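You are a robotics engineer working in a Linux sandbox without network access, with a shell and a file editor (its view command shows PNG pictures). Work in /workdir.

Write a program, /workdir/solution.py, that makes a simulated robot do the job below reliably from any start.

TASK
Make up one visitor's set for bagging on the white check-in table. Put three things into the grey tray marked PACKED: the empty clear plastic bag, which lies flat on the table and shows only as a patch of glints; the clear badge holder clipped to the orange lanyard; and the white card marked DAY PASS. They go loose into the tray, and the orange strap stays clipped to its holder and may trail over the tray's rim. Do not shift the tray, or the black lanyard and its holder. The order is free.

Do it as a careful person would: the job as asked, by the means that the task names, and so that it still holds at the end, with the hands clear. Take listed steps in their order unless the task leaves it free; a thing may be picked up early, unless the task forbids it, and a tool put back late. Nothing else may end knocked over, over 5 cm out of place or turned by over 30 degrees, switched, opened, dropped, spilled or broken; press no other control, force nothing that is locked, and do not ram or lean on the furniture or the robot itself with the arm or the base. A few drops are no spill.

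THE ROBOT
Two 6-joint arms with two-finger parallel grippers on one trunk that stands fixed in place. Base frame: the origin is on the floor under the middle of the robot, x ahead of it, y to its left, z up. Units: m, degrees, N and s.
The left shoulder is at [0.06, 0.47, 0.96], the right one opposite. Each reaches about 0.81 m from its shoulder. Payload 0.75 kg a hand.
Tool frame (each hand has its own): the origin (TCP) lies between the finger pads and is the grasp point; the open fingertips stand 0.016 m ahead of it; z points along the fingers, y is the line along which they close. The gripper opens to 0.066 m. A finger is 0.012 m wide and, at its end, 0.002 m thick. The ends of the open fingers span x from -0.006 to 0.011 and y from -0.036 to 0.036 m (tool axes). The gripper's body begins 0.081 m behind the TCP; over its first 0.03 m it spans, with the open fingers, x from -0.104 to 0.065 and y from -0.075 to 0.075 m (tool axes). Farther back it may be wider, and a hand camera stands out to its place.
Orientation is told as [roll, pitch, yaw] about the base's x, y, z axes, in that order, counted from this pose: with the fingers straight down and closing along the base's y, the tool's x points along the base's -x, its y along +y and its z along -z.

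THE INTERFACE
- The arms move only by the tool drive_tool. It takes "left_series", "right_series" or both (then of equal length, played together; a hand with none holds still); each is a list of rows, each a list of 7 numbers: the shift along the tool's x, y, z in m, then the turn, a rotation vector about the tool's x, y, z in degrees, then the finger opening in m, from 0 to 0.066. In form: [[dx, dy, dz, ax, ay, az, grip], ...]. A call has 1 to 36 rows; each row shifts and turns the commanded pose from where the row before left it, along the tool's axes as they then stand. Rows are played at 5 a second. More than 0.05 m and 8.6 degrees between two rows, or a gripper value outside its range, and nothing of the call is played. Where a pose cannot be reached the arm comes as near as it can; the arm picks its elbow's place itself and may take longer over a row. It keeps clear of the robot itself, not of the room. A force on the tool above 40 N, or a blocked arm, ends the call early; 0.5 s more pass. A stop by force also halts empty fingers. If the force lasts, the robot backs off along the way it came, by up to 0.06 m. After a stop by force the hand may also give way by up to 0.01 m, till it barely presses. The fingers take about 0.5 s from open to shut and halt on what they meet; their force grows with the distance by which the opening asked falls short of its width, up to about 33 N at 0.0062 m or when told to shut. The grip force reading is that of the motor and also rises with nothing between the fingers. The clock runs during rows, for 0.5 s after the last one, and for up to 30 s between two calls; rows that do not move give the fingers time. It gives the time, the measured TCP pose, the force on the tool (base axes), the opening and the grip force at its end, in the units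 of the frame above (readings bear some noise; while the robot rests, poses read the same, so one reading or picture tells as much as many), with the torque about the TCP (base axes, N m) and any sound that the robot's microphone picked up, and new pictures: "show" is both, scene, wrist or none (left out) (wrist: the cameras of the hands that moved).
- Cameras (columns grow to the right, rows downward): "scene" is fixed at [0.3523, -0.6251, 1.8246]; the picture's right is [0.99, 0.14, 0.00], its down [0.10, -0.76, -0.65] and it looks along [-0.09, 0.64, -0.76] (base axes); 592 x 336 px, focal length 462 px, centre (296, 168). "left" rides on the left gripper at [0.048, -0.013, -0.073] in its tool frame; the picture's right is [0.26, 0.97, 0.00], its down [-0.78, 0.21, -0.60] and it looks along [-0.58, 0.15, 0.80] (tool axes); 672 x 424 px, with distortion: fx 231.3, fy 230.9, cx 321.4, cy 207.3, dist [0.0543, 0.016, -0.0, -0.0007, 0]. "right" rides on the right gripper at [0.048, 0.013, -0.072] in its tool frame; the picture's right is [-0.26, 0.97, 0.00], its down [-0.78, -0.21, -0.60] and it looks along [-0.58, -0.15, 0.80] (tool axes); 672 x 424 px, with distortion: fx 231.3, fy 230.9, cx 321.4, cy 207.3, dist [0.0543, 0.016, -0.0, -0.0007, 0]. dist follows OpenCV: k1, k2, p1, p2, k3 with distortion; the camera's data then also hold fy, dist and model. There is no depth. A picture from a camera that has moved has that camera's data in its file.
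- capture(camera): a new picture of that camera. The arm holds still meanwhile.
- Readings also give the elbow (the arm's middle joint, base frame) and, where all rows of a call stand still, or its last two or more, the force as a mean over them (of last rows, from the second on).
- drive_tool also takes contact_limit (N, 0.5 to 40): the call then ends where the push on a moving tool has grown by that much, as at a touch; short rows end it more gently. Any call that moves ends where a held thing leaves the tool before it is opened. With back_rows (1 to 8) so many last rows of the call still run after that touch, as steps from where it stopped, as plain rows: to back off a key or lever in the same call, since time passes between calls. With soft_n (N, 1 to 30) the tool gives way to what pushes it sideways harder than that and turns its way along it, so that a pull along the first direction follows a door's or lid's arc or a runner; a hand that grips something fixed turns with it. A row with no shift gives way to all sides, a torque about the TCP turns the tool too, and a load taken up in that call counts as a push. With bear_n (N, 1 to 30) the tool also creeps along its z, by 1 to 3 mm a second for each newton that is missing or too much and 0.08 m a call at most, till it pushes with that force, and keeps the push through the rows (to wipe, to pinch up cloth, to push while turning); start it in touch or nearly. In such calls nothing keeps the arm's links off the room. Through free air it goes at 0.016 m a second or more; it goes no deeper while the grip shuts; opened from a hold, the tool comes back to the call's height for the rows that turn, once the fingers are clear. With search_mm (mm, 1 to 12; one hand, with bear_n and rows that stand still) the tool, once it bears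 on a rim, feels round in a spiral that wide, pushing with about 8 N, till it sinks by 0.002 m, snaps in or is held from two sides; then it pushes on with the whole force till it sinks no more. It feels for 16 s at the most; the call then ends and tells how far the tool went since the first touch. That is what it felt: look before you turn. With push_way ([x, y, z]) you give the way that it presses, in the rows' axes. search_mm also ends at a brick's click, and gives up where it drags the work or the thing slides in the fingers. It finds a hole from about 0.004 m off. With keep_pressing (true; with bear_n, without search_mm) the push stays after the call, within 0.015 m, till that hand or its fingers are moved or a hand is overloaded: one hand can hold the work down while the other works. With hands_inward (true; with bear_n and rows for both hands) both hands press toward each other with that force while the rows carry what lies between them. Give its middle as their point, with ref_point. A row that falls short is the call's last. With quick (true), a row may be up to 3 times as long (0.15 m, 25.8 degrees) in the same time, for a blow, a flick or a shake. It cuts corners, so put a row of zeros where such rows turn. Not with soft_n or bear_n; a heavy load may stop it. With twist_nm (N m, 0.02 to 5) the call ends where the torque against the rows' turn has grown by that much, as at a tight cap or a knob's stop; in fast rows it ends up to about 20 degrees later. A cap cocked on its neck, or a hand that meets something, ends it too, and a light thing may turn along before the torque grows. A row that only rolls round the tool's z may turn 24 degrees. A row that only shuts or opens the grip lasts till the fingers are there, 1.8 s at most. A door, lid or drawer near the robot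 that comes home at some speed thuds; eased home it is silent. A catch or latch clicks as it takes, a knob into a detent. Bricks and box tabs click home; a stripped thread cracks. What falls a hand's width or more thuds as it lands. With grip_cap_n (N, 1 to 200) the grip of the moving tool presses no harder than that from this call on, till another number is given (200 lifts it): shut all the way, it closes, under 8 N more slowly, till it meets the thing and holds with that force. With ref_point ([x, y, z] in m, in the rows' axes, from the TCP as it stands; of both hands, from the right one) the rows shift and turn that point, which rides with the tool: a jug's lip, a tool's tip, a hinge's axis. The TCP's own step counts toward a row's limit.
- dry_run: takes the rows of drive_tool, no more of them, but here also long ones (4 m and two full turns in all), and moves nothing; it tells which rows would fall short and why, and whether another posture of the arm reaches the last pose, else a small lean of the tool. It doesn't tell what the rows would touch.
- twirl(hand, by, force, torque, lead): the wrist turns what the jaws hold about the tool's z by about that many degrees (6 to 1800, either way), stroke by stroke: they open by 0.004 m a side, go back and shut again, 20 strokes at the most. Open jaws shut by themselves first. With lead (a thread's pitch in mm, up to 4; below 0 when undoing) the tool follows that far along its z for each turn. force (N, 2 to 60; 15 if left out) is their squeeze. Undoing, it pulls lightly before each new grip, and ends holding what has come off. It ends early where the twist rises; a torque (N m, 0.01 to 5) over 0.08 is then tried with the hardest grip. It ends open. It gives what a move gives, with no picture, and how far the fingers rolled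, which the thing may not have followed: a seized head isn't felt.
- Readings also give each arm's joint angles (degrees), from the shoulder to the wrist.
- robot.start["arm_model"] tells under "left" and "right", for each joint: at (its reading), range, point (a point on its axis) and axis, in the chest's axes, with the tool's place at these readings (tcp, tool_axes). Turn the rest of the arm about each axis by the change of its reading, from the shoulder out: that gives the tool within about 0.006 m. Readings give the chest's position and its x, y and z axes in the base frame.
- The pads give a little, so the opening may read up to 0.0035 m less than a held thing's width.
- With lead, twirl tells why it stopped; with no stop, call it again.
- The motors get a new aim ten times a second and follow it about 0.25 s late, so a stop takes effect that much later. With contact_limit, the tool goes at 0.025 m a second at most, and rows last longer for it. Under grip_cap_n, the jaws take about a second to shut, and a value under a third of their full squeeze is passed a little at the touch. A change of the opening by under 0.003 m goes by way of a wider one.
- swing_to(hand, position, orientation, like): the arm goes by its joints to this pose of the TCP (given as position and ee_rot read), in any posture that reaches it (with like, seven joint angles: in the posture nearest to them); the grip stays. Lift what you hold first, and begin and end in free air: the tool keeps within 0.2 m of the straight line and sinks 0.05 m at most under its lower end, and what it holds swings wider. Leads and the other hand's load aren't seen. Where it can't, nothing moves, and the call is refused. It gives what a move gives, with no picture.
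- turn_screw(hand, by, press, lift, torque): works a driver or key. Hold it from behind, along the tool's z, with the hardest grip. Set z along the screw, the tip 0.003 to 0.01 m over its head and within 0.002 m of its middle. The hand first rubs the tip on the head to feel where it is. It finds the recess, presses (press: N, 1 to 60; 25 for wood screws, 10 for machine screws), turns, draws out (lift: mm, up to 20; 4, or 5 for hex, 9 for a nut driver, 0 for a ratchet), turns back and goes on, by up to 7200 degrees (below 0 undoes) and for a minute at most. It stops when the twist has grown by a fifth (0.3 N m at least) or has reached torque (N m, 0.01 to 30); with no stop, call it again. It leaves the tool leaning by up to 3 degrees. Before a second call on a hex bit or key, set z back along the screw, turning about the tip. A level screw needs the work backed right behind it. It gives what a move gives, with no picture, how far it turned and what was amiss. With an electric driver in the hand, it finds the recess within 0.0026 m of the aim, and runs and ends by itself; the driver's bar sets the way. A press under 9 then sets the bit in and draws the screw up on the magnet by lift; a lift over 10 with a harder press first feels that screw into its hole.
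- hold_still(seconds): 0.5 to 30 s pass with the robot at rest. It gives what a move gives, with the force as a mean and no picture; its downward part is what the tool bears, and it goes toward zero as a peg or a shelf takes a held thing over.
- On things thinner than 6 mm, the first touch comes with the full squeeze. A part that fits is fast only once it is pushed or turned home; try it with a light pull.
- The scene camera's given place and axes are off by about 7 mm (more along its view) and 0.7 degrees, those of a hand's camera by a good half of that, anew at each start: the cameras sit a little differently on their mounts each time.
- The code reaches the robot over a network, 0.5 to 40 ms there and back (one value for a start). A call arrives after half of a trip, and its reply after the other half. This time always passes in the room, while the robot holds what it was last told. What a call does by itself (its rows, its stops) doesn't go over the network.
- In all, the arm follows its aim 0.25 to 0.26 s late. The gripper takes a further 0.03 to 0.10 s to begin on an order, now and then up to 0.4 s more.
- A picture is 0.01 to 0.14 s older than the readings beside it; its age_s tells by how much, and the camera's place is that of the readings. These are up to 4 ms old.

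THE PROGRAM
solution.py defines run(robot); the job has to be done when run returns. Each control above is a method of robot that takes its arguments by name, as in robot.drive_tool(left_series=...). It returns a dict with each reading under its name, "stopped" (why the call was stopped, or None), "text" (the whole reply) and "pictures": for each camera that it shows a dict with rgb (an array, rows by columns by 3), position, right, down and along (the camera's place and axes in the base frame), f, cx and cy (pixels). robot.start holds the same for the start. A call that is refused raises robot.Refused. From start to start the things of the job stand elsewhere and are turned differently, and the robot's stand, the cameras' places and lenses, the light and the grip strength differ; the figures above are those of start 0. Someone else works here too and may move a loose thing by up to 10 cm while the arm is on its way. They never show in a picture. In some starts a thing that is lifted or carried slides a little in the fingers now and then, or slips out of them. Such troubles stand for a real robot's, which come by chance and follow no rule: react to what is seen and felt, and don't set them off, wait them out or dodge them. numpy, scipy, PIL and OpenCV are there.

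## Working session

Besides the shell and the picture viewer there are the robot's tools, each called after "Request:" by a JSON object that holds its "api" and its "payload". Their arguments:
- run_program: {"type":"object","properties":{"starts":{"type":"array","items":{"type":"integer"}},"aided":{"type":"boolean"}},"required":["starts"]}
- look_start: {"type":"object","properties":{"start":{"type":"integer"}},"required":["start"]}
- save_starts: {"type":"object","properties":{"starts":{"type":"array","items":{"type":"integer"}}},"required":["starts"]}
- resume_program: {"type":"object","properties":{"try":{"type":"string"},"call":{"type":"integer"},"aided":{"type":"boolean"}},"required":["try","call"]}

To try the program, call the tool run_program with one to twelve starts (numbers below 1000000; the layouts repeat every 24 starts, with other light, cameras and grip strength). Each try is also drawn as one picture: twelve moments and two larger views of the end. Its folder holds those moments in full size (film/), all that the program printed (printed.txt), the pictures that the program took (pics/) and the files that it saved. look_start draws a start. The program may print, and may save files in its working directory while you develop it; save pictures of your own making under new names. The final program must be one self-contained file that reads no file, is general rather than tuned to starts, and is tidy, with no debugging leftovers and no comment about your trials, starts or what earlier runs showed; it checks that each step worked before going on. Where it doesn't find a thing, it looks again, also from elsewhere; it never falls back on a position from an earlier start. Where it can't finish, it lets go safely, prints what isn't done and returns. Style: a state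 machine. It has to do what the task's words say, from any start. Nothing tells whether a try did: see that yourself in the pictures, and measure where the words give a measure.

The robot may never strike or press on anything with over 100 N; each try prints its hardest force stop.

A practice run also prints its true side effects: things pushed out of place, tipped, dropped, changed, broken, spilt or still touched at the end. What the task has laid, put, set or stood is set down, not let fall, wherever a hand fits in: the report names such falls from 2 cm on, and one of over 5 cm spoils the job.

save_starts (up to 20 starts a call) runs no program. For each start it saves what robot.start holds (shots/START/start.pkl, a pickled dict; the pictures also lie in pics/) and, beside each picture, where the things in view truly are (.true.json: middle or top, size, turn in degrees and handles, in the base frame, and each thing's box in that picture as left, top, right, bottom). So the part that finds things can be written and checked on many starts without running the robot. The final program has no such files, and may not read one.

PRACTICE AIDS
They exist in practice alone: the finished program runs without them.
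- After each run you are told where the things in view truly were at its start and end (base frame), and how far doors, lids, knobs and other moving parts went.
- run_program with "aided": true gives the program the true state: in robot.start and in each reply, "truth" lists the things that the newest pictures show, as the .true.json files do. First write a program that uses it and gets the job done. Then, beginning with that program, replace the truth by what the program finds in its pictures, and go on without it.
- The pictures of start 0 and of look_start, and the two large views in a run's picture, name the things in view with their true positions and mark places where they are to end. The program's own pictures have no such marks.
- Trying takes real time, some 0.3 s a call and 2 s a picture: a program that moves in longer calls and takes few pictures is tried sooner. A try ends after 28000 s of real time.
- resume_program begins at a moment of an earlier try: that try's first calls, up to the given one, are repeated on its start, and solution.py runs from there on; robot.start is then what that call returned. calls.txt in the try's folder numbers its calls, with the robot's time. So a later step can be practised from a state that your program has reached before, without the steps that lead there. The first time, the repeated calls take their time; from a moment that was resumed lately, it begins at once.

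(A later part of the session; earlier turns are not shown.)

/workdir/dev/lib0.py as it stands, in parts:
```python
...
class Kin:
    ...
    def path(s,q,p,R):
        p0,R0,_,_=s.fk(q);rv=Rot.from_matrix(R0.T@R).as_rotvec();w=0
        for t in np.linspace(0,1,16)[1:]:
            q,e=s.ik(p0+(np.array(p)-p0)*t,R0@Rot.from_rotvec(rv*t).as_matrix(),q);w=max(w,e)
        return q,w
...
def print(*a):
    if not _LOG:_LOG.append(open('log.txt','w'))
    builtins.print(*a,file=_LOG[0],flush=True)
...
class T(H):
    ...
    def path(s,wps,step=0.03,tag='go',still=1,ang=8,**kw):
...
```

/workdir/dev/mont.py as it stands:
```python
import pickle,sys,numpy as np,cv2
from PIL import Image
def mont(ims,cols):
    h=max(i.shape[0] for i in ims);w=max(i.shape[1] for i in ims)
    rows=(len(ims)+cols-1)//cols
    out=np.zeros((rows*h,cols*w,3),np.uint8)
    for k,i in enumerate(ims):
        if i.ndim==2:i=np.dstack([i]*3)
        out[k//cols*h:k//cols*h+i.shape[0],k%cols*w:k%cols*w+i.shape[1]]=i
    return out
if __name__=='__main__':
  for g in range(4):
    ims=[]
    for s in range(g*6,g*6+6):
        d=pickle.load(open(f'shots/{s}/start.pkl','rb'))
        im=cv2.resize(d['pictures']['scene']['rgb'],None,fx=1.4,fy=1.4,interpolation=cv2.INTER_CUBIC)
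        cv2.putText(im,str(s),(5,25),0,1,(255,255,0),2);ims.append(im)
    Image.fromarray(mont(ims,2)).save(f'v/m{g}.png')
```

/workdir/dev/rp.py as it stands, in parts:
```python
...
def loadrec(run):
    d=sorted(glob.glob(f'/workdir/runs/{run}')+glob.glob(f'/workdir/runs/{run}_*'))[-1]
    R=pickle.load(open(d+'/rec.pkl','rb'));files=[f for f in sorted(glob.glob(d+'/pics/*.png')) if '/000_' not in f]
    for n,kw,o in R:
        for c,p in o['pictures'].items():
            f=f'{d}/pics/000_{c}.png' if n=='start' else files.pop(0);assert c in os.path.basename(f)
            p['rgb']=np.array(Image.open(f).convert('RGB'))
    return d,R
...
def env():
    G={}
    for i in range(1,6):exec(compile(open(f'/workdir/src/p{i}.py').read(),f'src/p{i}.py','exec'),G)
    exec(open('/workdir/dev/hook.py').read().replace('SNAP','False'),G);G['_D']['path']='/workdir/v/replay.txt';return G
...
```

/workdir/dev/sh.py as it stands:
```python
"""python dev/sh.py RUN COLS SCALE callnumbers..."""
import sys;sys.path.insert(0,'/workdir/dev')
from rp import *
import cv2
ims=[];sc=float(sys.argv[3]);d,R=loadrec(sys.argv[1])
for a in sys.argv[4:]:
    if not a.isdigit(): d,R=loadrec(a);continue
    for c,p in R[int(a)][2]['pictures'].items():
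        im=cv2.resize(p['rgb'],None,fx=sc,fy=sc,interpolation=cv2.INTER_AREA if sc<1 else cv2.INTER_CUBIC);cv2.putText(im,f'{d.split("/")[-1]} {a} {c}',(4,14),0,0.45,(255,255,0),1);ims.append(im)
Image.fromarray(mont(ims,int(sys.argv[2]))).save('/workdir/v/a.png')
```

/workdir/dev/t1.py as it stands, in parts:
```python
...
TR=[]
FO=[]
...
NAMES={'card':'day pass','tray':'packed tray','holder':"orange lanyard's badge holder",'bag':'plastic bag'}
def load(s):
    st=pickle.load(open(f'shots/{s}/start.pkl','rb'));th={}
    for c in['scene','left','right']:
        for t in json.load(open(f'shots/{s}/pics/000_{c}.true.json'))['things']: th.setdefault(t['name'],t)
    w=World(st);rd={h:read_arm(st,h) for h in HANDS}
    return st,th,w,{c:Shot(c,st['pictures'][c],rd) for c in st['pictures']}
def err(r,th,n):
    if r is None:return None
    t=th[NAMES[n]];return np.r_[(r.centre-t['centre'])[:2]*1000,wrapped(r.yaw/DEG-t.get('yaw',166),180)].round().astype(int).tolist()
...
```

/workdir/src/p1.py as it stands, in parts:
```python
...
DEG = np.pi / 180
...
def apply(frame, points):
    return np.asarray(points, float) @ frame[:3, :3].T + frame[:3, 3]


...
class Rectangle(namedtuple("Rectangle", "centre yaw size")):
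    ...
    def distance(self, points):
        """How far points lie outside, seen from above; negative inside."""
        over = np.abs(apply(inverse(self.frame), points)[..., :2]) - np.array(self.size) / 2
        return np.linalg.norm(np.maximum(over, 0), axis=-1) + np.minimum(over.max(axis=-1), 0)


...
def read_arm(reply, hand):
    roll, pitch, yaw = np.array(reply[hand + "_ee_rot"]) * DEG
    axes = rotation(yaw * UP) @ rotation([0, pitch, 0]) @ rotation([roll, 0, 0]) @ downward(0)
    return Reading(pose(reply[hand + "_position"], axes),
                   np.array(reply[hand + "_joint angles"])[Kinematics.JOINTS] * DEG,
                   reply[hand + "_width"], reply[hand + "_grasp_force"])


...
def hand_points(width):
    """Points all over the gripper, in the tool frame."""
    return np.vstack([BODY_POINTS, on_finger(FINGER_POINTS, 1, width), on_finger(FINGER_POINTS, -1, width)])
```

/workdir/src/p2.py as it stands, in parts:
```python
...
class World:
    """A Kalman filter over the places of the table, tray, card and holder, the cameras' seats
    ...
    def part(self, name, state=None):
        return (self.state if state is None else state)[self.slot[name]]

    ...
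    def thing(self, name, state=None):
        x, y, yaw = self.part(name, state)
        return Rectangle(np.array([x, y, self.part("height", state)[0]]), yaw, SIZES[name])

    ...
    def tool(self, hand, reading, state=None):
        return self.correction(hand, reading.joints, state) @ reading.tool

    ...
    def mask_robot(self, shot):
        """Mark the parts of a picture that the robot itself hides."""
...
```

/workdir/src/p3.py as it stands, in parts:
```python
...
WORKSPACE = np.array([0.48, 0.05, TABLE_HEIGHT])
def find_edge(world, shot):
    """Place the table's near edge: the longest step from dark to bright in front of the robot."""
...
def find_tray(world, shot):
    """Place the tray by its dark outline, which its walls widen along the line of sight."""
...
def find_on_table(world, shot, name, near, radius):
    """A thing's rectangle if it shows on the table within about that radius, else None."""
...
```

View /workdir/v/a.png

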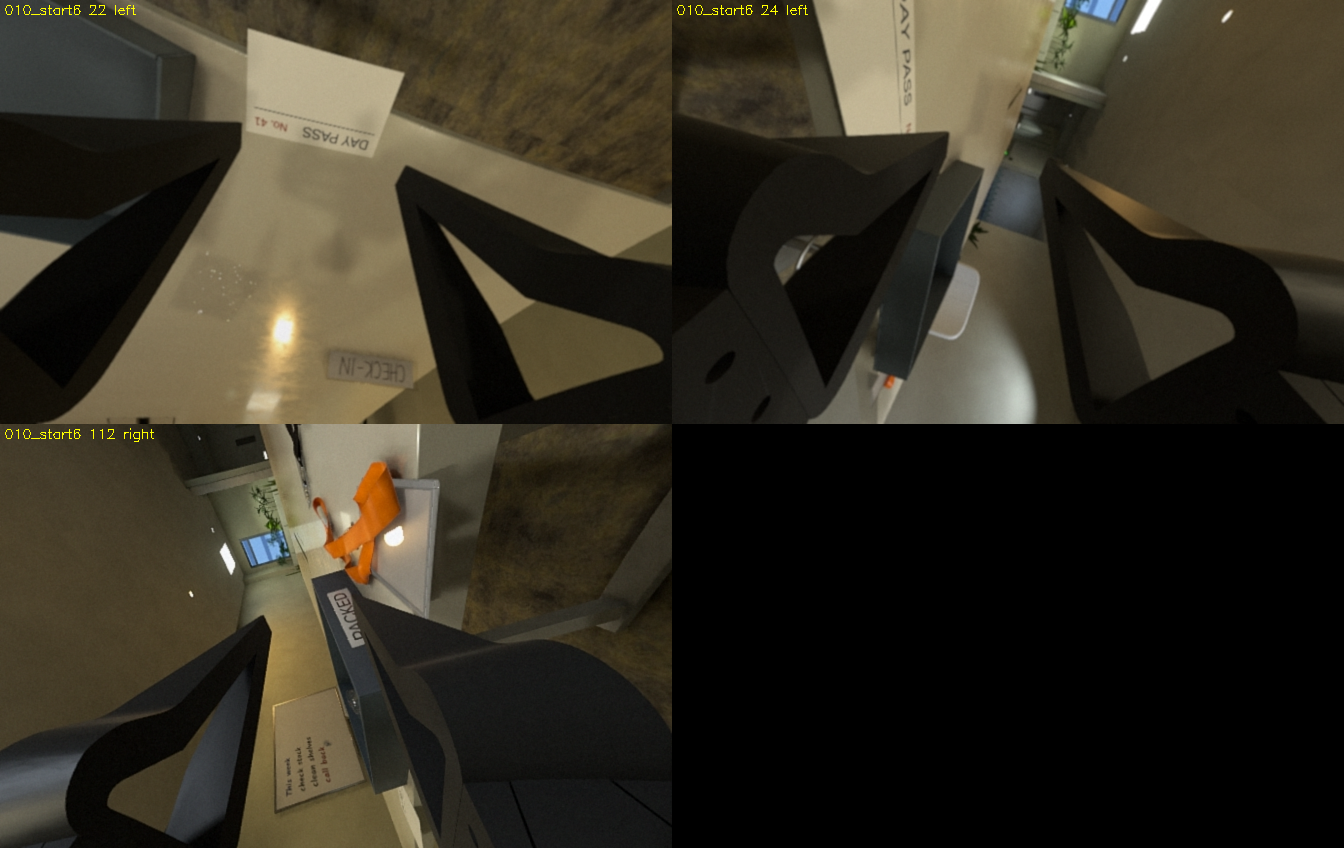

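```bash
cd /workdir && cat > dev/tr.py <<'E'
"""truth over time: python dev/tr.py RUN name..."""
import sys,glob,pickle
d=sorted(glob.glob(f'/workdir/runs/{sys.argv[1]}'))[-1]
R=pickle.load(open(d+'/rec.pkl','rb'))
last={}
for i,(n,kw,o) in enumerate(R):
    tr=o.get('truth') or []
    tr=tr.get('things',[]) if isinstance(tr,dict) else tr
    for t in tr:
        if any(k in t['name'] for k in sys.argv[2:]):
            v=(t.get('centre'),t.get('yaw'),t.get('tilt'),t.get('foot_top_z'))
            if last.get(t['name'])!=v: print(i,n,kw.get('camera'),t['name'][:22],*v)
            last[t['name']]=v
E
python dev/tr.py 010_start5 tray; python dev/tr.py 010_start6 orange; python dev/rp.py 010_start22 edge; head -30 v/replay.txt | cut -c1-150
```

```text
0 start None packed tray [0.424, 0.041, 0.965] -176.0 0 [0.94, 0.99]
85 drive_tool None packed tray [0.422, 0.04, 0.965] -176.0 0 [0.94, 0.99]
0 start None orange lanyard's badge [0.382, -0.13, 0.942] 180.0 0 [0.94, 0.943]
0 start None orange lanyard [0.488, -0.111, 0.947] None None None
117 drive_tool None orange lanyard's badge [0.383, -0.13, 0.944] 180.0 3 [0.94, 0.948]
117 drive_tool None orange lanyard [0.488, -0.11, 0.947] None None None
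118 drive_tool None orange lanyard's badge [0.383, -0.131, 0.963] 179.0 12 [0.949, 0.978]
118 drive_tool None orange lanyard [0.487, -0.111, 0.953] None None None
119 drive_tool None orange lanyard's badge [0.383, -0.128, 0.983] 180.0 13 [0.969, 0.998]
119 drive_tool None orange lanyard [0.479, -0.113, 0.961] None None None
120 drive_tool None orange lanyard's badge [0.384, -0.127, 1.003] 179.0 12 [0.989, 1.018]
120 drive_tool None orange lanyard [0.473, -0.114, 0.968] None None None
121 drive_tool None orange lanyard's badge [0.385, -0.124, 1.023] 179.0 12 [1.009, 1.038]
121 drive_tool None orange lanyard [0.466, -0.114, 0.977] None None None
122 drive_tool None orange lanyard's badge [0.385, -0.124, 1.045] 179.0 12 [1.031, 1.059]
122 drive_tool None orange lanyard [0.464, -0.114, 0.986] None None None
123 drive_tool None orange lanyard's badge [0.386, -0.122, 1.065] 179.0 12 [1.051, 1.079]
123 drive_tool None orange lanyard [0.461, -0.115, 0.997] None None None
124 drive_tool None orange lanyard's badge [0.387, -0.12, 1.085] 179.0 12 [1.071, 1.099]
124 drive_tool None orange lanyard [0.457, -0.115, 1.01] None None None
125 drive_tool None orange lanyard's badge [0.389, -0.12, 1.105] 179.0 12 [1.09, 1.119]
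125 drive_tool None orange lanyard [0.457, -0.115, 1.023] None None None
126 drive_tool None orange lanyard's badge [0.39, -0.118, 1.128] 178.0 11 [1.115, 1.142]
126 drive_tool None orange lanyard [0.455, -0.115, 1.032] None None None
127 drive_tool None orange lanyard's badge [0.391, -0.117, 1.148] 178.0 12 [1.135, 1.162]
127 drive_tool None orange lanyard [0.454, -0.112, 1.045] None None None
128 drive_tool None orange lanyard's badge [0.392, -0.115, 1.168] 178.0 12 [1.154, 1.182]
128 drive_tool None orange lanyard [0.454, -0.112, 1.061] None None None
129 drive_tool None orange lanyard's badge [0.394, -0.117, 1.191] 178.0 11 [1.178, 1.205]
129 drive_tool None orange lanyard [0.446, -0.113, 1.08] None None None
130 drive_tool None orange lanyard's badge [0.401, -0.153, 0.953] -81.0 162 [0.94, 0.966]
130 drive_tool None orange lanyard [0.473, -0.117, 0.952] None None None
NOT DONE: the day pass was not seen in the tray.
The plastic bag is in the tray.
The orange lanyard's badge holder is in the tray.
  0 start 
## SURVEY None thing None tray [-410, -40, 0] edge 0.0000 0.0 h 0.9400 [0. 0. 0. 0. 0. 0.]
  1 capture scene
  2 capture left
  3 capture right
      follow fingers share 1.00 n 30 surprise 0.9
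      follow fingers share 1.00 n 30 surprise 0.4
      follow edge share 0.77 n 103 surprise 0.0
      unmoved 4.94
      tray scene 0.6
      follow tray share 1.00 n 60 surprise 0.0
      unmoved 15.83
      card scene 0.59
      follow card share 0.94 n 75 surprise 0.0
      unmoved 17.97
      holder scene 0.56
      follow holder share 1.00 n 43 surprise 0.0
      unmoved 8.74
      follow edge share 0.74 n 36 surprise 0.0
      unmoved 0.7
## CHOOSE None thing None tray [-24, -7, -1] edge 0.2057 0.6 h 0.9392 [ 0.1 -0.   0.1  1.1  0.6  0.7]
## SEARCH card thing None tray [-24, -7, -1] edge 0.2057 0.6 h 0.9392 [ 0.1 -0.   0.1  1.1  0.6  0.7]
  4 capture scene
      card scene 0.58
      follow card share 0.96 n 77 surprise 0.0
      unmoved 0.95
## INSPECT card thing [-46, -5, 13] tray [-24, -7, -1] edge 0.2057 0.6 h 0.9392 [ 0.1 -0.   0.1  1.1  0.6  0.7]
  5 l 17r t=5.5 p=[0.3641, 0.0918, 1.1216] r=[12.3, -10.1, -99.6] F=[2.9, -2.8, 5.6] w=0.066 g=0.1 
      lag [ 0.4 -1.7 -2.1] [ 0.2 -0.   0.2]
  6 capture left
```

View /workdir/v/a.png

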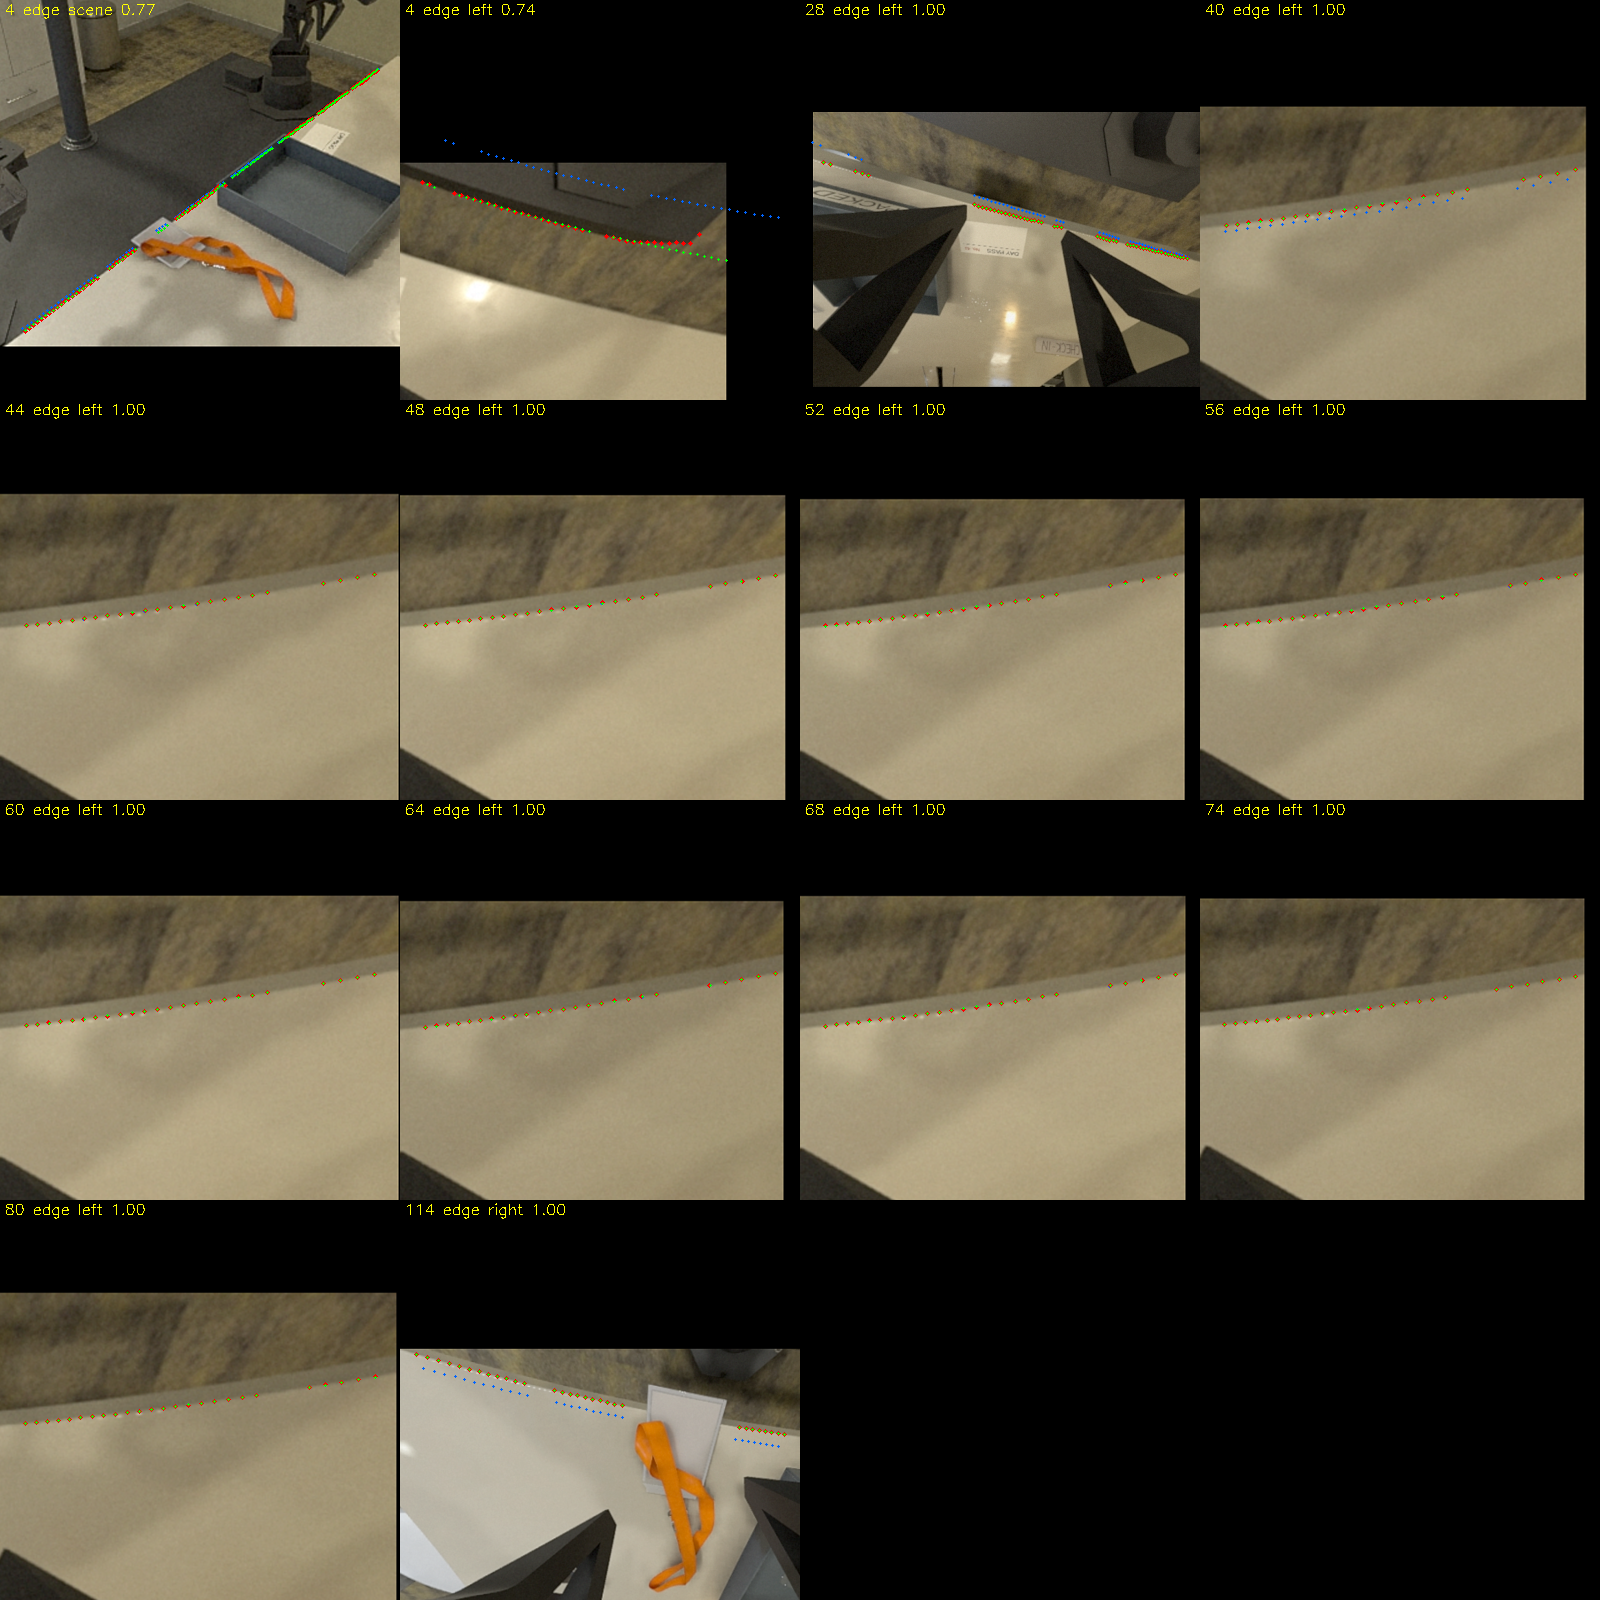

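```bash
cd /workdir && cat dev/t1.py dev/t3.py | cut -c1-220; cat runs/010_start22/pics/000_scene.json | tr -d ' \n' | cut -c1-600
```

```text
import sys,pickle,json,time
sys.path.insert(0,'dev')
from mont import mont
from PIL import Image
TR=[]
FO=[]
def trace(*a):(FO if a[0]=='follow' else TR).append(a)
for f in('p1','p2','p3'):exec(compile(open(f'src/{f}.py').read(),f'src/{f}.py','exec'))
np.set_printoptions(precision=0,suppress=True,linewidth=200)
NAMES={'card':'day pass','tray':'packed tray','holder':"orange lanyard's badge holder",'bag':'plastic bag'}
def load(s):
    st=pickle.load(open(f'shots/{s}/start.pkl','rb'));th={}
    for c in['scene','left','right']:
        for t in json.load(open(f'shots/{s}/pics/000_{c}.true.json'))['things']: th.setdefault(t['name'],t)
    w=World(st);rd={h:read_arm(st,h) for h in HANDS}
    return st,th,w,{c:Shot(c,st['pictures'][c],rd) for c in st['pictures']}
def err(r,th,n):
    if r is None:return None
    t=th[NAMES[n]];return np.r_[(r.centre-t['centre'])[:2]*1000,wrapped(r.yaw/DEG-t.get('yaw',166),180)].round().astype(int).tolist()
def drawf(f,size=400):
    _,name,shot,share,spots,fit,prior=f
    allp=np.vstack([spots,fit,prior]);c=(allp.min(0)+allp.max(0))/2;r=max(np.ptp(allp,axis=0).max()/2+18,50);k=size/2/r
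    M=np.array([[k,0,size/2-k*c[0]],[0,k,size/2-k*c[1]]]);im=cv2.warpAffine((255*(shot.rgb/255)**.75).astype(np.uint8),M,(size,size),flags=cv2.INTER_CUBIC)
    for P,col,rad in((prior,(0,100,255),1),(spots,(255,0,0),2),(fit,(0,255,0),1)):
        for p in P@M[:,:2].T+M[:,2]:cv2.circle(im,tuple(np.round(p).astype(int).tolist()),rad,col,-1)
    cv2.putText(im,f'{name} {shot.name} {share:.2f}',(4,14),0,.5,(255,255,0),1);return im
if __name__=='__main__':
  for s in range(40):
    st,th,w,S=load(s);sc=S['scene'];t0=time.time();TR.clear()
    w.mask_robot(sc);e=find_edge(w,sc);t=find_tray(w,sc);c=find_card(w,sc,[.45,.2],.45)
    ex=th[NAMES['holder']]['centre'][0]-.032
    out=[s,int(e),int(t),round((w.part('edge')[0]-ex)*1000),round(w.part('edge')[1]/DEG,1),err(w.thing('tray'),th,'tray'),err(c,th,'card')]
    L=S['left'];f=w.follow(L,'fingers');w.mask_robot(L);c=find_card(w,L,th['day pass']['centre'],.2,.35);a=w.follow(L,'tray');b=w.follow(L,'edge')
    print(*out,'| %.2f %.2f %.2f'%(f,a,b),err(c,th,'card'),w.part('left joints')/DEG,[round(float(x[2]),2) for x in TR],round(time.time()-t0,1))
exec(open('dev/t1.py').read().split("if __name__")[0])
for s in range(40):
    st,th,w,S=load(s);sc=S['scene'];FO.clear();TR.clear()
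    w.mask_robot(sc);e=find_edge(w,sc);t=find_tray(w,sc)
    print(s,e,t,[err(find_on_table(w,sc,n,WORKSPACE,.48),th,n) for n in('card','holder','bag')],[round(float(x[2]),2) for x in TR if x[0]!='surprise'])
{"position":[0.7946,-0.648,1.6088],"right":[0.7728,0.6346,0.0],"down":[0.3509,-0.4273,-0.8332],"along":[-0.5288,0.644,-0.5529],"f":461.6,"cx":296.0,"cy":168.0,"age_s":0.137}
```

```bash
cd /workdir && cat > dev/t4.py <<'E'
exec(open('dev/t1.py').read().split("if __name__")[0])
from multiprocessing import Pool
def one(s):
    st,th,w,S=load(s);sc=S['scene'];FO.clear();TR.clear()
    w.mask_robot(sc);e=find_edge(w,sc);t=find_tray(w,sc)
    ex=th[NAMES['holder']]['centre'][0]-.032
    o=[s,np.round(sc.read_camera[:3,3],2).tolist(),int(e),int(t),'edge',round((w.part('edge')[0]-ex)*1000),round(w.part('edge')[1]/DEG,1),'sd',round(1000*w.covariance[w.slot['edge'][0],w.slot['edge'][0]]**.5),'tray',err(w.thing('tray'),th,'tray'),[err(find_on_table(w,sc,n,WORKSPACE,.48),th,n) for n in('card','holder','bag')]]
    return ' '.join(map(str,o))
if __name__=='__main__':
    for l in Pool(4).map(one,range(40)):print(l.replace(', ',' '))
E
nproc; OMP_NUM_THREADS=1 python dev/t4.py
```

```text
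2
0 [0.35 -0.63 1.82] 1 1 edge -19 -2.1 sd 18 tray [-13 1 -89] [[-20 -10 13] [-24 -1 2] None]
1 [1.39 0.27 1.84] 1 1 edge -42 -0.6 sd 30 tray [-31 -3 -89] [[-32 2 -1] [-75 2 0] [-25 -5 90]]
2 [0.67 -0.75 1.57] 1 1 edge -16 -0.1 sd 19 tray [-1 11 89] [[-15 11 0] None None]
3 [0.81 0.68 1.68] 1 1 edge -30 -1.3 sd 19 tray [-36 -10 88] [[-18 -4 -1] [-51 -6 2] [-21 -7 -86]]
4 [1.05 -0.05 1.71] 1 1 edge -49 -0.2 sd 24 tray [-46 -4 -90] [[-44 7 0] [-67 -2 0] [-35 7 86]]
5 [-0.28 0.36 1.58] 1 1 edge -2 0.4 sd 19 tray [2 -22 88] [[1 -9 0] [-21 7 4] None]
6 [0.8 0.34 1.86] 1 1 edge -7 -0.7 sd 17 tray [10 -6 90] [[-2 -3 0] [-27 -4 0] [-2 -3 88]]
7 [1.2 -0.56 1.86] 1 1 edge -30 0.8 sd 27 tray [-37 1 -90] [[-32 4 -1] [-56 14 0] None]
8 [0.71 0.51 1.68] 1 1 edge -6 0.3 sd 17 tray [-5 16 -89] [[-8 14 0] None [-4 13 -86]]
9 [1.54 -0.05 1.78] 1 1 edge -27 -0.9 sd 33 tray [-16 -13 90] [[-17 -12 -1] [-77 -10 -1] [-35 -19 64]]
10 [0.86 -0.17 1.81] 1 1 edge -21 0.3 sd 19 tray [-22 -7 -83] [[-31 -11 -8] [-40 -4 2] [-27 1 -87]]
11 [0.86 -0.7 2.07] 1 1 edge -27 0.0 sd 22 tray [-26 18 90] [[-22 13 1] [-43 27 1] [-23 31 77]]
12 [0.87 -0.3 1.83] 1 1 edge -1 0.1 sd 19 tray [24 -2 90] [[0 3 1] [-17 3 1] [-2 5 -80]]
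13 [1.05 -0.43 1.56] 1 1 edge -27 0.9 sd 24 tray [-28 11 89] [[-27 19 1] [-48 17 0] [-22 16 23]]
14 [1.03 0.08 1.69] 1 1 edge -28 -0.6 sd 23 tray [-25 -10 -89] [[-22 -6 -1] [-46 -4 1] [-19 -8 -89]]
15 [0.55 0.49 1.82] 1 1 edge -16 0.4 sd 17 tray [-28 8 -89] [[-18 1 0] [-104 -135 -90] [-20 1 -87]]
16 [0.9 -0.58 1.63] 1 1 edge -3 -0.4 sd 20 tray [3 4 89] [[1 5 -1] [-22 16 1] [24 17 69]]
17 [1.44 -0.13 1.77] 1 1 edge -64 -0.1 sd 32 tray [-58 19 89] [[-52 33 -2] [-101 24 -1] [-27 31 87]]
18 [0.68 -0.62 1.72] 1 1 edge -14 0.3 sd 19 tray [-18 -12 90] [[-16 -12 -1] [-29 1 1] [-7 -9 82]]
19 [0.94 -0.27 1.78] 1 1 edge -5 0.5 sd 20 tray [13 -5 -90] [[-6 -3 0] [-21 3 2] [-5 2 -88]]
20 [0.58 0.57 1.71] 1 1 edge -26 -0.9 sd 17 tray [-9 2 88] [[-20 1 0] None [-25 0 83]]
21 [0.62 0.5 1.79] 1 1 edge -23 -0.6 sd 18 tray [-29 11 88] [[-18 11 -1] None [-20 18 -76]]
22 [0.79 -0.65 1.61] 1 1 edge -43 0.8 sd 21 tray [-21 -4 89] [[-50 -8 24] [-60 0 1] [-14 -4 29]]
23 [0.78 -0.6 1.73] 1 1 edge -20 0.2 sd 19 tray [-3 17 -90] [[-21 29 0] [-37 24 2] [-13 28 83]]
24 [0.72 0.42 1.72] 1 1 edge -21 -0.5 sd 18 tray [-6 -9 90] [[-26 -13 10] [-44 -10 2] [-14 -6 86]]
25 [0.39 -0.74 1.73] 1 1 edge -18 -0.2 sd 18 tray [-13 13 -89] [[-15 22 1] None None]
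26 [0.85 -0.34 1.81] 1 1 edge -11 0.5 sd 19 tray [6 -5 -90] [[-13 -1 0] [-23 1 2] [-12 0 88]]
27 [0.71 -0.77 1.6] 1 1 edge -8 0.6 sd 18 tray [-16 14 -89] [[-11 31 -1] [-23 16 2] None]
28 [0.96 -0.36 1.71] 1 1 edge -26 -0.1 sd 22 tray [-9 -7 89] [[-22 0 0] [-43 2 1] [-23 -3 -86]]
29 [0.84 0.44 1.68] 1 1 edge -23 -0.5 sd 19 tray [-15 -6 -90] [[-16 2 0] [-134 -108 -30] [-10 4 86]]
30 [0.84 0.58 1.63] 1 1 edge -21 -1.0 sd 19 tray [-14 -4 89] [[-13 -2 -1] None [-10 -4 89]]
31 [-0.33 0.38 1.6] 1 1 edge -21 -0.5 sd 19 tray [-28 -1 86] [[-18 3 -1] [-37 16 2] None]
32 [1.01 0.3 1.58] 1 1 edge -47 -0.9 sd 23 tray [-48 2 -80] [[-38 4 -1] None [-24 3 86]]
33 [1.02 0.24 1.83] 1 1 edge 1 0.4 sd 20 tray [0 -7 -89] [[-2 -12 1] [-38 -2 1] [-8 -5 -86]]
34 [0.85 -0.11 1.83] 1 1 edge -26 1.0 sd 19 tray [-26 0 -82] [[-38 0 -7] [-42 2 2] [-27 12 89]]
35 [0.7 0.48 1.74] 1 1 edge 5 -0.2 sd 17 tray [17 3 89] [[7 2 -1] None [9 2 89]]
36 [0.92 0.3 1.75] 1 1 edge -2 -0.2 sd 20 tray [4 -10 -90] [[2 -11 1] [-17 -4 2] [-8 -2 89]]
37 [0.73 -0.5 1.81] 1 1 edge -25 0.3 sd 18 tray [-27 20 89] [[-22 29 0] [-37 26 1] [-27 37 90]]
38 [0.69 0.67 1.61] 1 1 edge -16 -0.6 sd 19 tray [-31 -5 88] [[-13 -5 -1] None [-7 -12 90]]
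39 [0.62 0.37 1.87] 1 1 edge -7 0.5 sd 17 tray [6 -2 90] [[-7 -7 0] [-87 -153 -87] [-12 0 26]]
```

```bash
cd /workdir && python dev/lg.py 010_start5 2 | cut -c1-200 | tail -22; python dev/tr.py 010_start5 "orange lanyard's" bag | tail -12; python dev/sh.py 010_start5 2 1.2 83 88
```

```text
   70 r 15r t=112.2 p=[0.312 -0.1707 1.0906] r=[-0.7 1.8 23.2] F=[12.2 15.6 6.3] w=0.066 g=0.0 |71ri H0.58 h0.96/51 t1.00/23 e1.00/54u31
PINCH_FLAT holder [4 -4 0] tray [5 -4 0] edge 0.3037 0.2 h 0.9452 [-0.1 -0.5 -0. -1.1 -0.2 4.4]
   72 r 20r t=117.0 p=[0.2526 -0.1864 1.0133] r=[-77.5 6.6 89.7] F=[-1.0 14.0 -4.4] w=0.0399 g=0.0 |73ri h1.00/20
   74 r 5r t=118.6 p=[0.2509 -0.1878 0.9523] r=[-77.8 4.9 90.2] F=[-0.1 3.2 6.4] w=0.0399 g=0.0
   75 r 4r t=119.9 p=[0.2697 -0.187 0.9517] r=[-77.8 4.7 90.4] F=[-2.4 1.6 5.7] w=0.0399 g=0.2
   76 r 4r t=121.2 p=[0.2819 -0.1879 0.948] r=[-77.8 5.4 90.5] F=[-3.3 -7.5 5.1] w=0.0399 g=0.0
   77 snap right ('card' [0.428 0.012 0.943] 144.0 0 [0.943 0.943]) ('holder' [0.332 -0.18 0.942] 180.0 0 [0.94 0.943]) ('bag' [0.426 0.038 0.956] None None None)
   78 r 2r t=122.3 p=[0.2825 -0.1877 0.9479] r=[-77.8 5.4 90.4] F=[-1.9 -8.9 5.1] w=0.0036 g=28.3
   79 r 4r t=123.6 p=[0.2829 -0.1877 0.9761] r=[-77.4 6.9 90.7] F=[1.6 -1.1 -11.1] w=0.0021 g=28.0
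LAY_FLAT holder [3 -5 1] tray [4 -5 0] edge 0.3028 0.2 h 0.9448 [-0.2 -0.6 0.1 -1. -0. 4.4]
   80 r 19r t=128.1 p=[0.3945 0.0353 1.0668] r=[-50.0 3.4 138.5] F=[1.5 2.9 7.2] w=0.0021 g=27.8
   81 r 4r t=129.4 p=[0.3953 0.0345 1.0339] r=[-50.1 3.4 138.5] F=[1.2 3.5 7.5] w=0.0021 g=28.3
   82 r 4r t=130.7 p=[0.3963 0.0346 1.0175] r=[-50.2 3.4 138.5] F=[2.6 3.8 7.8] w=0.0021 g=28.2
   83 snap scene ('card' [0.428 0.012 0.943] 144.0 0 [0.943 0.943]) ('holder' [0.421 0.069 0.984] -136.0 39 [0.949 1.018]) ('bag' [0.417 0.043 0.954] None None None)
   84 r 1r t=131.7 p=[0.3963 0.0345 1.0154] r=[-50.0 3.2 138.3] F=[-4.4 -5.0 1.9] w=0.0081 g=0.0
   85 r 10r t=134.2 p=[0.3803 0.0166 0.9841] r=[-36.2 2.7 138.6] F=[13.1 19.6 -1.2] w=0.0258 g=0.0
   86 r 6r t=135.9 p=[0.3781 0.0177 1.0479] r=[-35.3 3.1 138.8] F=[-0.8 -1.5 -9.6] w=0.0258 g=0.0 <CONF>
   87 r 18r t=140.0 p=[0.3696 -0.0323 1.08] r=[-1.7 -21.7 59.5] F=[-3.0 -2.2 -9.2] w=0.0657 g=0.1 |88ri t0.64/30 H0.45 <CHOO>
FINISH holder [-81 -248 41] tray [6 -4 0] edge 0.3032 0.1 h 0.9447 [-0.3 -0.6 0.2 -1. -0. 4.5]
   89 r 17r t=144.1 p=[0.2874 -0.4657 1.1381] r=[1.2 0.6 5.2] F=[11.7 1.2 8.7] w=0.0657 g=0.0
cpu 5.284566446 
 The day pass ok;The plastic bag ok;The orange lanyard's badge holder ok;
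79 drive_tool None orange lanyard's badge [0.332, -0.18, 0.965] 179.0 12 [0.951, 0.979]
80 drive_tool None plastic bag [0.423, 0.042, 0.954] None None None
80 drive_tool None orange lanyard's badge [0.42, 0.07, 1.033] -136.0 39 [0.998, 1.068]
81 drive_tool None plastic bag [0.422, 0.042, 0.954] None None None
81 drive_tool None orange lanyard's badge [0.42, 0.069, 1.0] -136.0 39 [0.965, 1.035]
82 drive_tool None plastic bag [0.417, 0.043, 0.954] None None None
82 drive_tool None orange lanyard's badge [0.421, 0.069, 0.984] -136.0 39 [0.949, 1.018]
84 drive_tool None plastic bag [0.414, 0.043, 0.953] None None None
84 drive_tool None orange lanyard's badge [0.421, 0.071, 0.981] -135.0 38 [0.943, 1.02]
85 drive_tool None plastic bag [0.41, 0.04, 0.954] None None None
85 drive_tool None orange lanyard's badge [0.416, 0.064, 0.964] -131.0 9 [0.954, 0.975]
86 drive_tool None orange lanyard's badge [0.416, 0.063, 0.964] -131.0 9 [0.954, 0.975]
```

View /workdir/v/a.png

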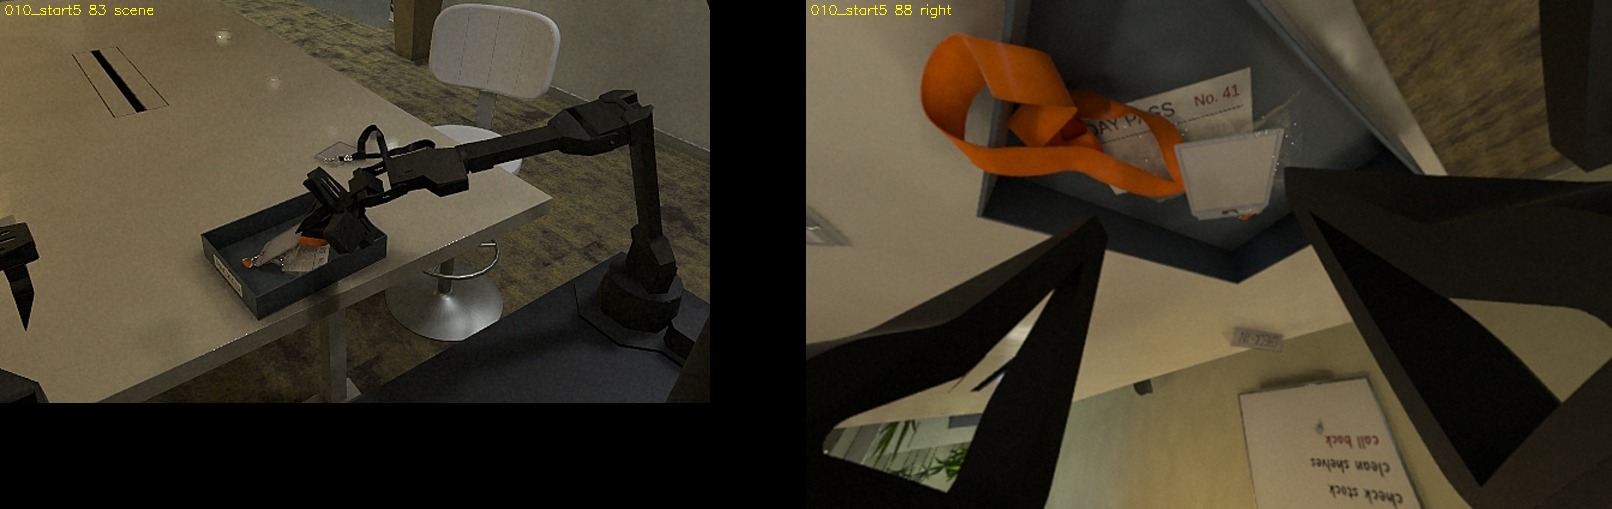

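```bash
cd /workdir && cat > /tmp/a.py <<'E'
import sys;sys.path.insert(0,'dev')
from rp import *
G=env();globals().update({k:v for k,v in G.items() if not k.startswith('__')})
np.set_printoptions(precision=3)
d,R=loadrec('010_start5')
w=World(R[0][2]);w.state[w.slot['tray']]=[.424,.041,(-176+90)*DEG];w.state[w.slot['right joints']]=np.array([-0.2,-0.6,0.1,-1,0,4.4])*DEG;w.state[w.slot['height']]=.9448
for t in R[0][2]['truth']:
    if 'tray' in t['name']:print(t)
for yaw in (4,94):
  w.state[w.slot['tray']]=[.428,.036,yaw*DEG]
  for i in (82,84,85,86):
    r=read_arm(R[i][2],'right');P=apply(w.tool('right',r),hand_points(r.width))
    above=np.maximum(P[:,2]-w.height-.05,0);c=np.hypot(w.thing('tray').distance(P),above)
    print(yaw,i,c.min(),hand_points(r.width)[c.argmin()],P[:,2].min()-w.height)
E
python /tmp/a.py; ls runs/010_start5/film
```

```text
{'name': 'packed tray', 'centre': [0.424, 0.041, 0.965], 'size': [0.2, 0.26, 0.05], 'yaw': -176.0, 'tilt': 0, 'foot_top_z': [0.94, 0.99]}
4 82 0.01895369513835537 [-0.024  0.078 -0.081] 0.06562300163899104
4 84 0.017320884957658284 [-0.024  0.078 -0.081] 0.061176646764589226
4 85 0.012927414417300245 [ 0.     0.078 -0.081] 0.02277662514340495
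4 86 0.06908109900761356 [-0.014  0.043 -0.035] 0.08657798078590584
94 82 0.019612421962831163 [ 0.016  0.078 -0.081] 0.06562300163899104
94 84 0.017915473567448697 [ 0.016  0.078 -0.081] 0.061176646764589226
94 85 0.0019758732600981496 [-0.015  0.044 -0.042] 0.02277662514340495
94 86 0.05438366364055779 [-0.009  0.027 -0.006] 0.08657798078590584
00_0s.png
01_1s.png
02_22s.png
03_37s.png
04_49s.png
05_60s.png
06_73s.png
07_93s.png
08_103s.png
09_117s.png
10_131s.png
11_144s.png
```

```bash
cd /workdir && python dev/tr.py 010_start22 bag "lanyard's badge" | cut -c1-120 | tail -32; python dev/lg.py 010_start22 1 | cut -c1-200 | grep -E "BAG"; python - <<'E'
import pickle
R=pickle.load(open('runs/010_start22/rec.pkl','rb'))
for t in R[-2][2]['truth']:
    if 'bag' in t['name'] or 'tray' in t['name']:print(t)
E
python dev/sh.py 010_start22 2 1.0 102 131
```

```text
0 start None plastic bag [0.568, 0.213, 0.941] None None None
0 start None orange lanyard's badge [0.282, -0.18, 0.942] 180.0 0 [0.94, 0.943]
87 drive_tool None short black lanyard's  [0.652, -0.217, 0.942] -72.0 0 [0.94, 0.943]
91 drive_tool None plastic bag [0.569, 0.213, 0.941] None None None
92 drive_tool None plastic bag [0.57, 0.212, 0.941] None None None
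93 drive_tool None plastic bag [0.571, 0.211, 0.941] None None None
95 drive_tool None plastic bag [0.57, 0.209, 0.954] None None None
96 drive_tool None plastic bag [0.555, 0.219, 1.038] None None None
97 drive_tool None plastic bag [0.388, 0.059, 1.058] None None None
98 drive_tool None plastic bag [0.391, 0.056, 0.991] None None None
99 drive_tool None plastic bag [0.39, 0.057, 0.977] None None None
100 drive_tool None plastic bag [0.386, 0.057, 0.957] None None None
121 drive_tool None orange lanyard's badge [0.283, -0.18, 0.944] 180.0 3 [0.94, 0.948]
122 drive_tool None orange lanyard's badge [0.283, -0.182, 0.968] 180.0 11 [0.956, 0.981]
123 drive_tool None plastic bag [0.401, 0.045, 0.957] None None None
123 drive_tool None orange lanyard's badge [0.434, 0.037, 1.03] -165.0 39 [0.996, 1.065]
124 drive_tool None plastic bag [0.396, 0.055, 0.958] None None None
124 drive_tool None orange lanyard's badge [0.435, 0.039, 0.998] -165.0 39 [0.964, 1.032]
125 drive_tool None plastic bag [0.398, 0.06, 0.964] None None None
125 drive_tool None orange lanyard's badge [0.436, 0.038, 0.983] -165.0 39 [0.949, 1.017]
127 drive_tool None plastic bag [0.372, 0.061, 0.957] None None None
127 drive_tool None orange lanyard's badge [0.435, 0.041, 0.979] -169.0 40 [0.941, 1.017]
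128 drive_tool None plastic bag [0.365, 0.059, 0.963] None None None
128 drive_tool None orange lanyard's badge [0.423, 0.041, 0.955] -172.0 11 [0.941, 0.968]
PINCH_BAG bag [-10 -14 4] tray [-28 1 -2] edge 0.2394 -1.7 h 0.9316 [ 0.1 1.9 0.2 4.1 -0.9 0.3]
LAY_BAG bag [3 -20 4] tray [-28 1 -2] edge 0.2392 -1.7 h 0.9316 [ 0.1 1.9 0.2 4.1 -0.9 0.2] <CONF> |103l t0.67/39s33.5 B46 <CHOO> <SEAR> |104sc H0.57 h1.00/43
{'name': 'plastic bag', 'centre': [0.365, 0.059, 0.963], 'corners': [[0.43, 0.084, 0.943], [0.338, 0.117, 0.998], [0.305, 0.043, 0.985], [0.404, -0.01, 0.949]], 'top_z': 1.009, 'own_corners': [[0.404, -0.01, 0.949], [0.43, 0.084, 0.943], [0.338, 0.117, 0.998], [0.305, 0.043, 0.985]], 'lies_open': 0.6}
{'name': 'packed tray', 'centre': [0.41, 0.04, 0.965], 'size': [0.2, 0.26, 0.05], 'yaw': -90.0, 'tilt': 0, 'foot_top_z': [0.94, 0.99]}
```

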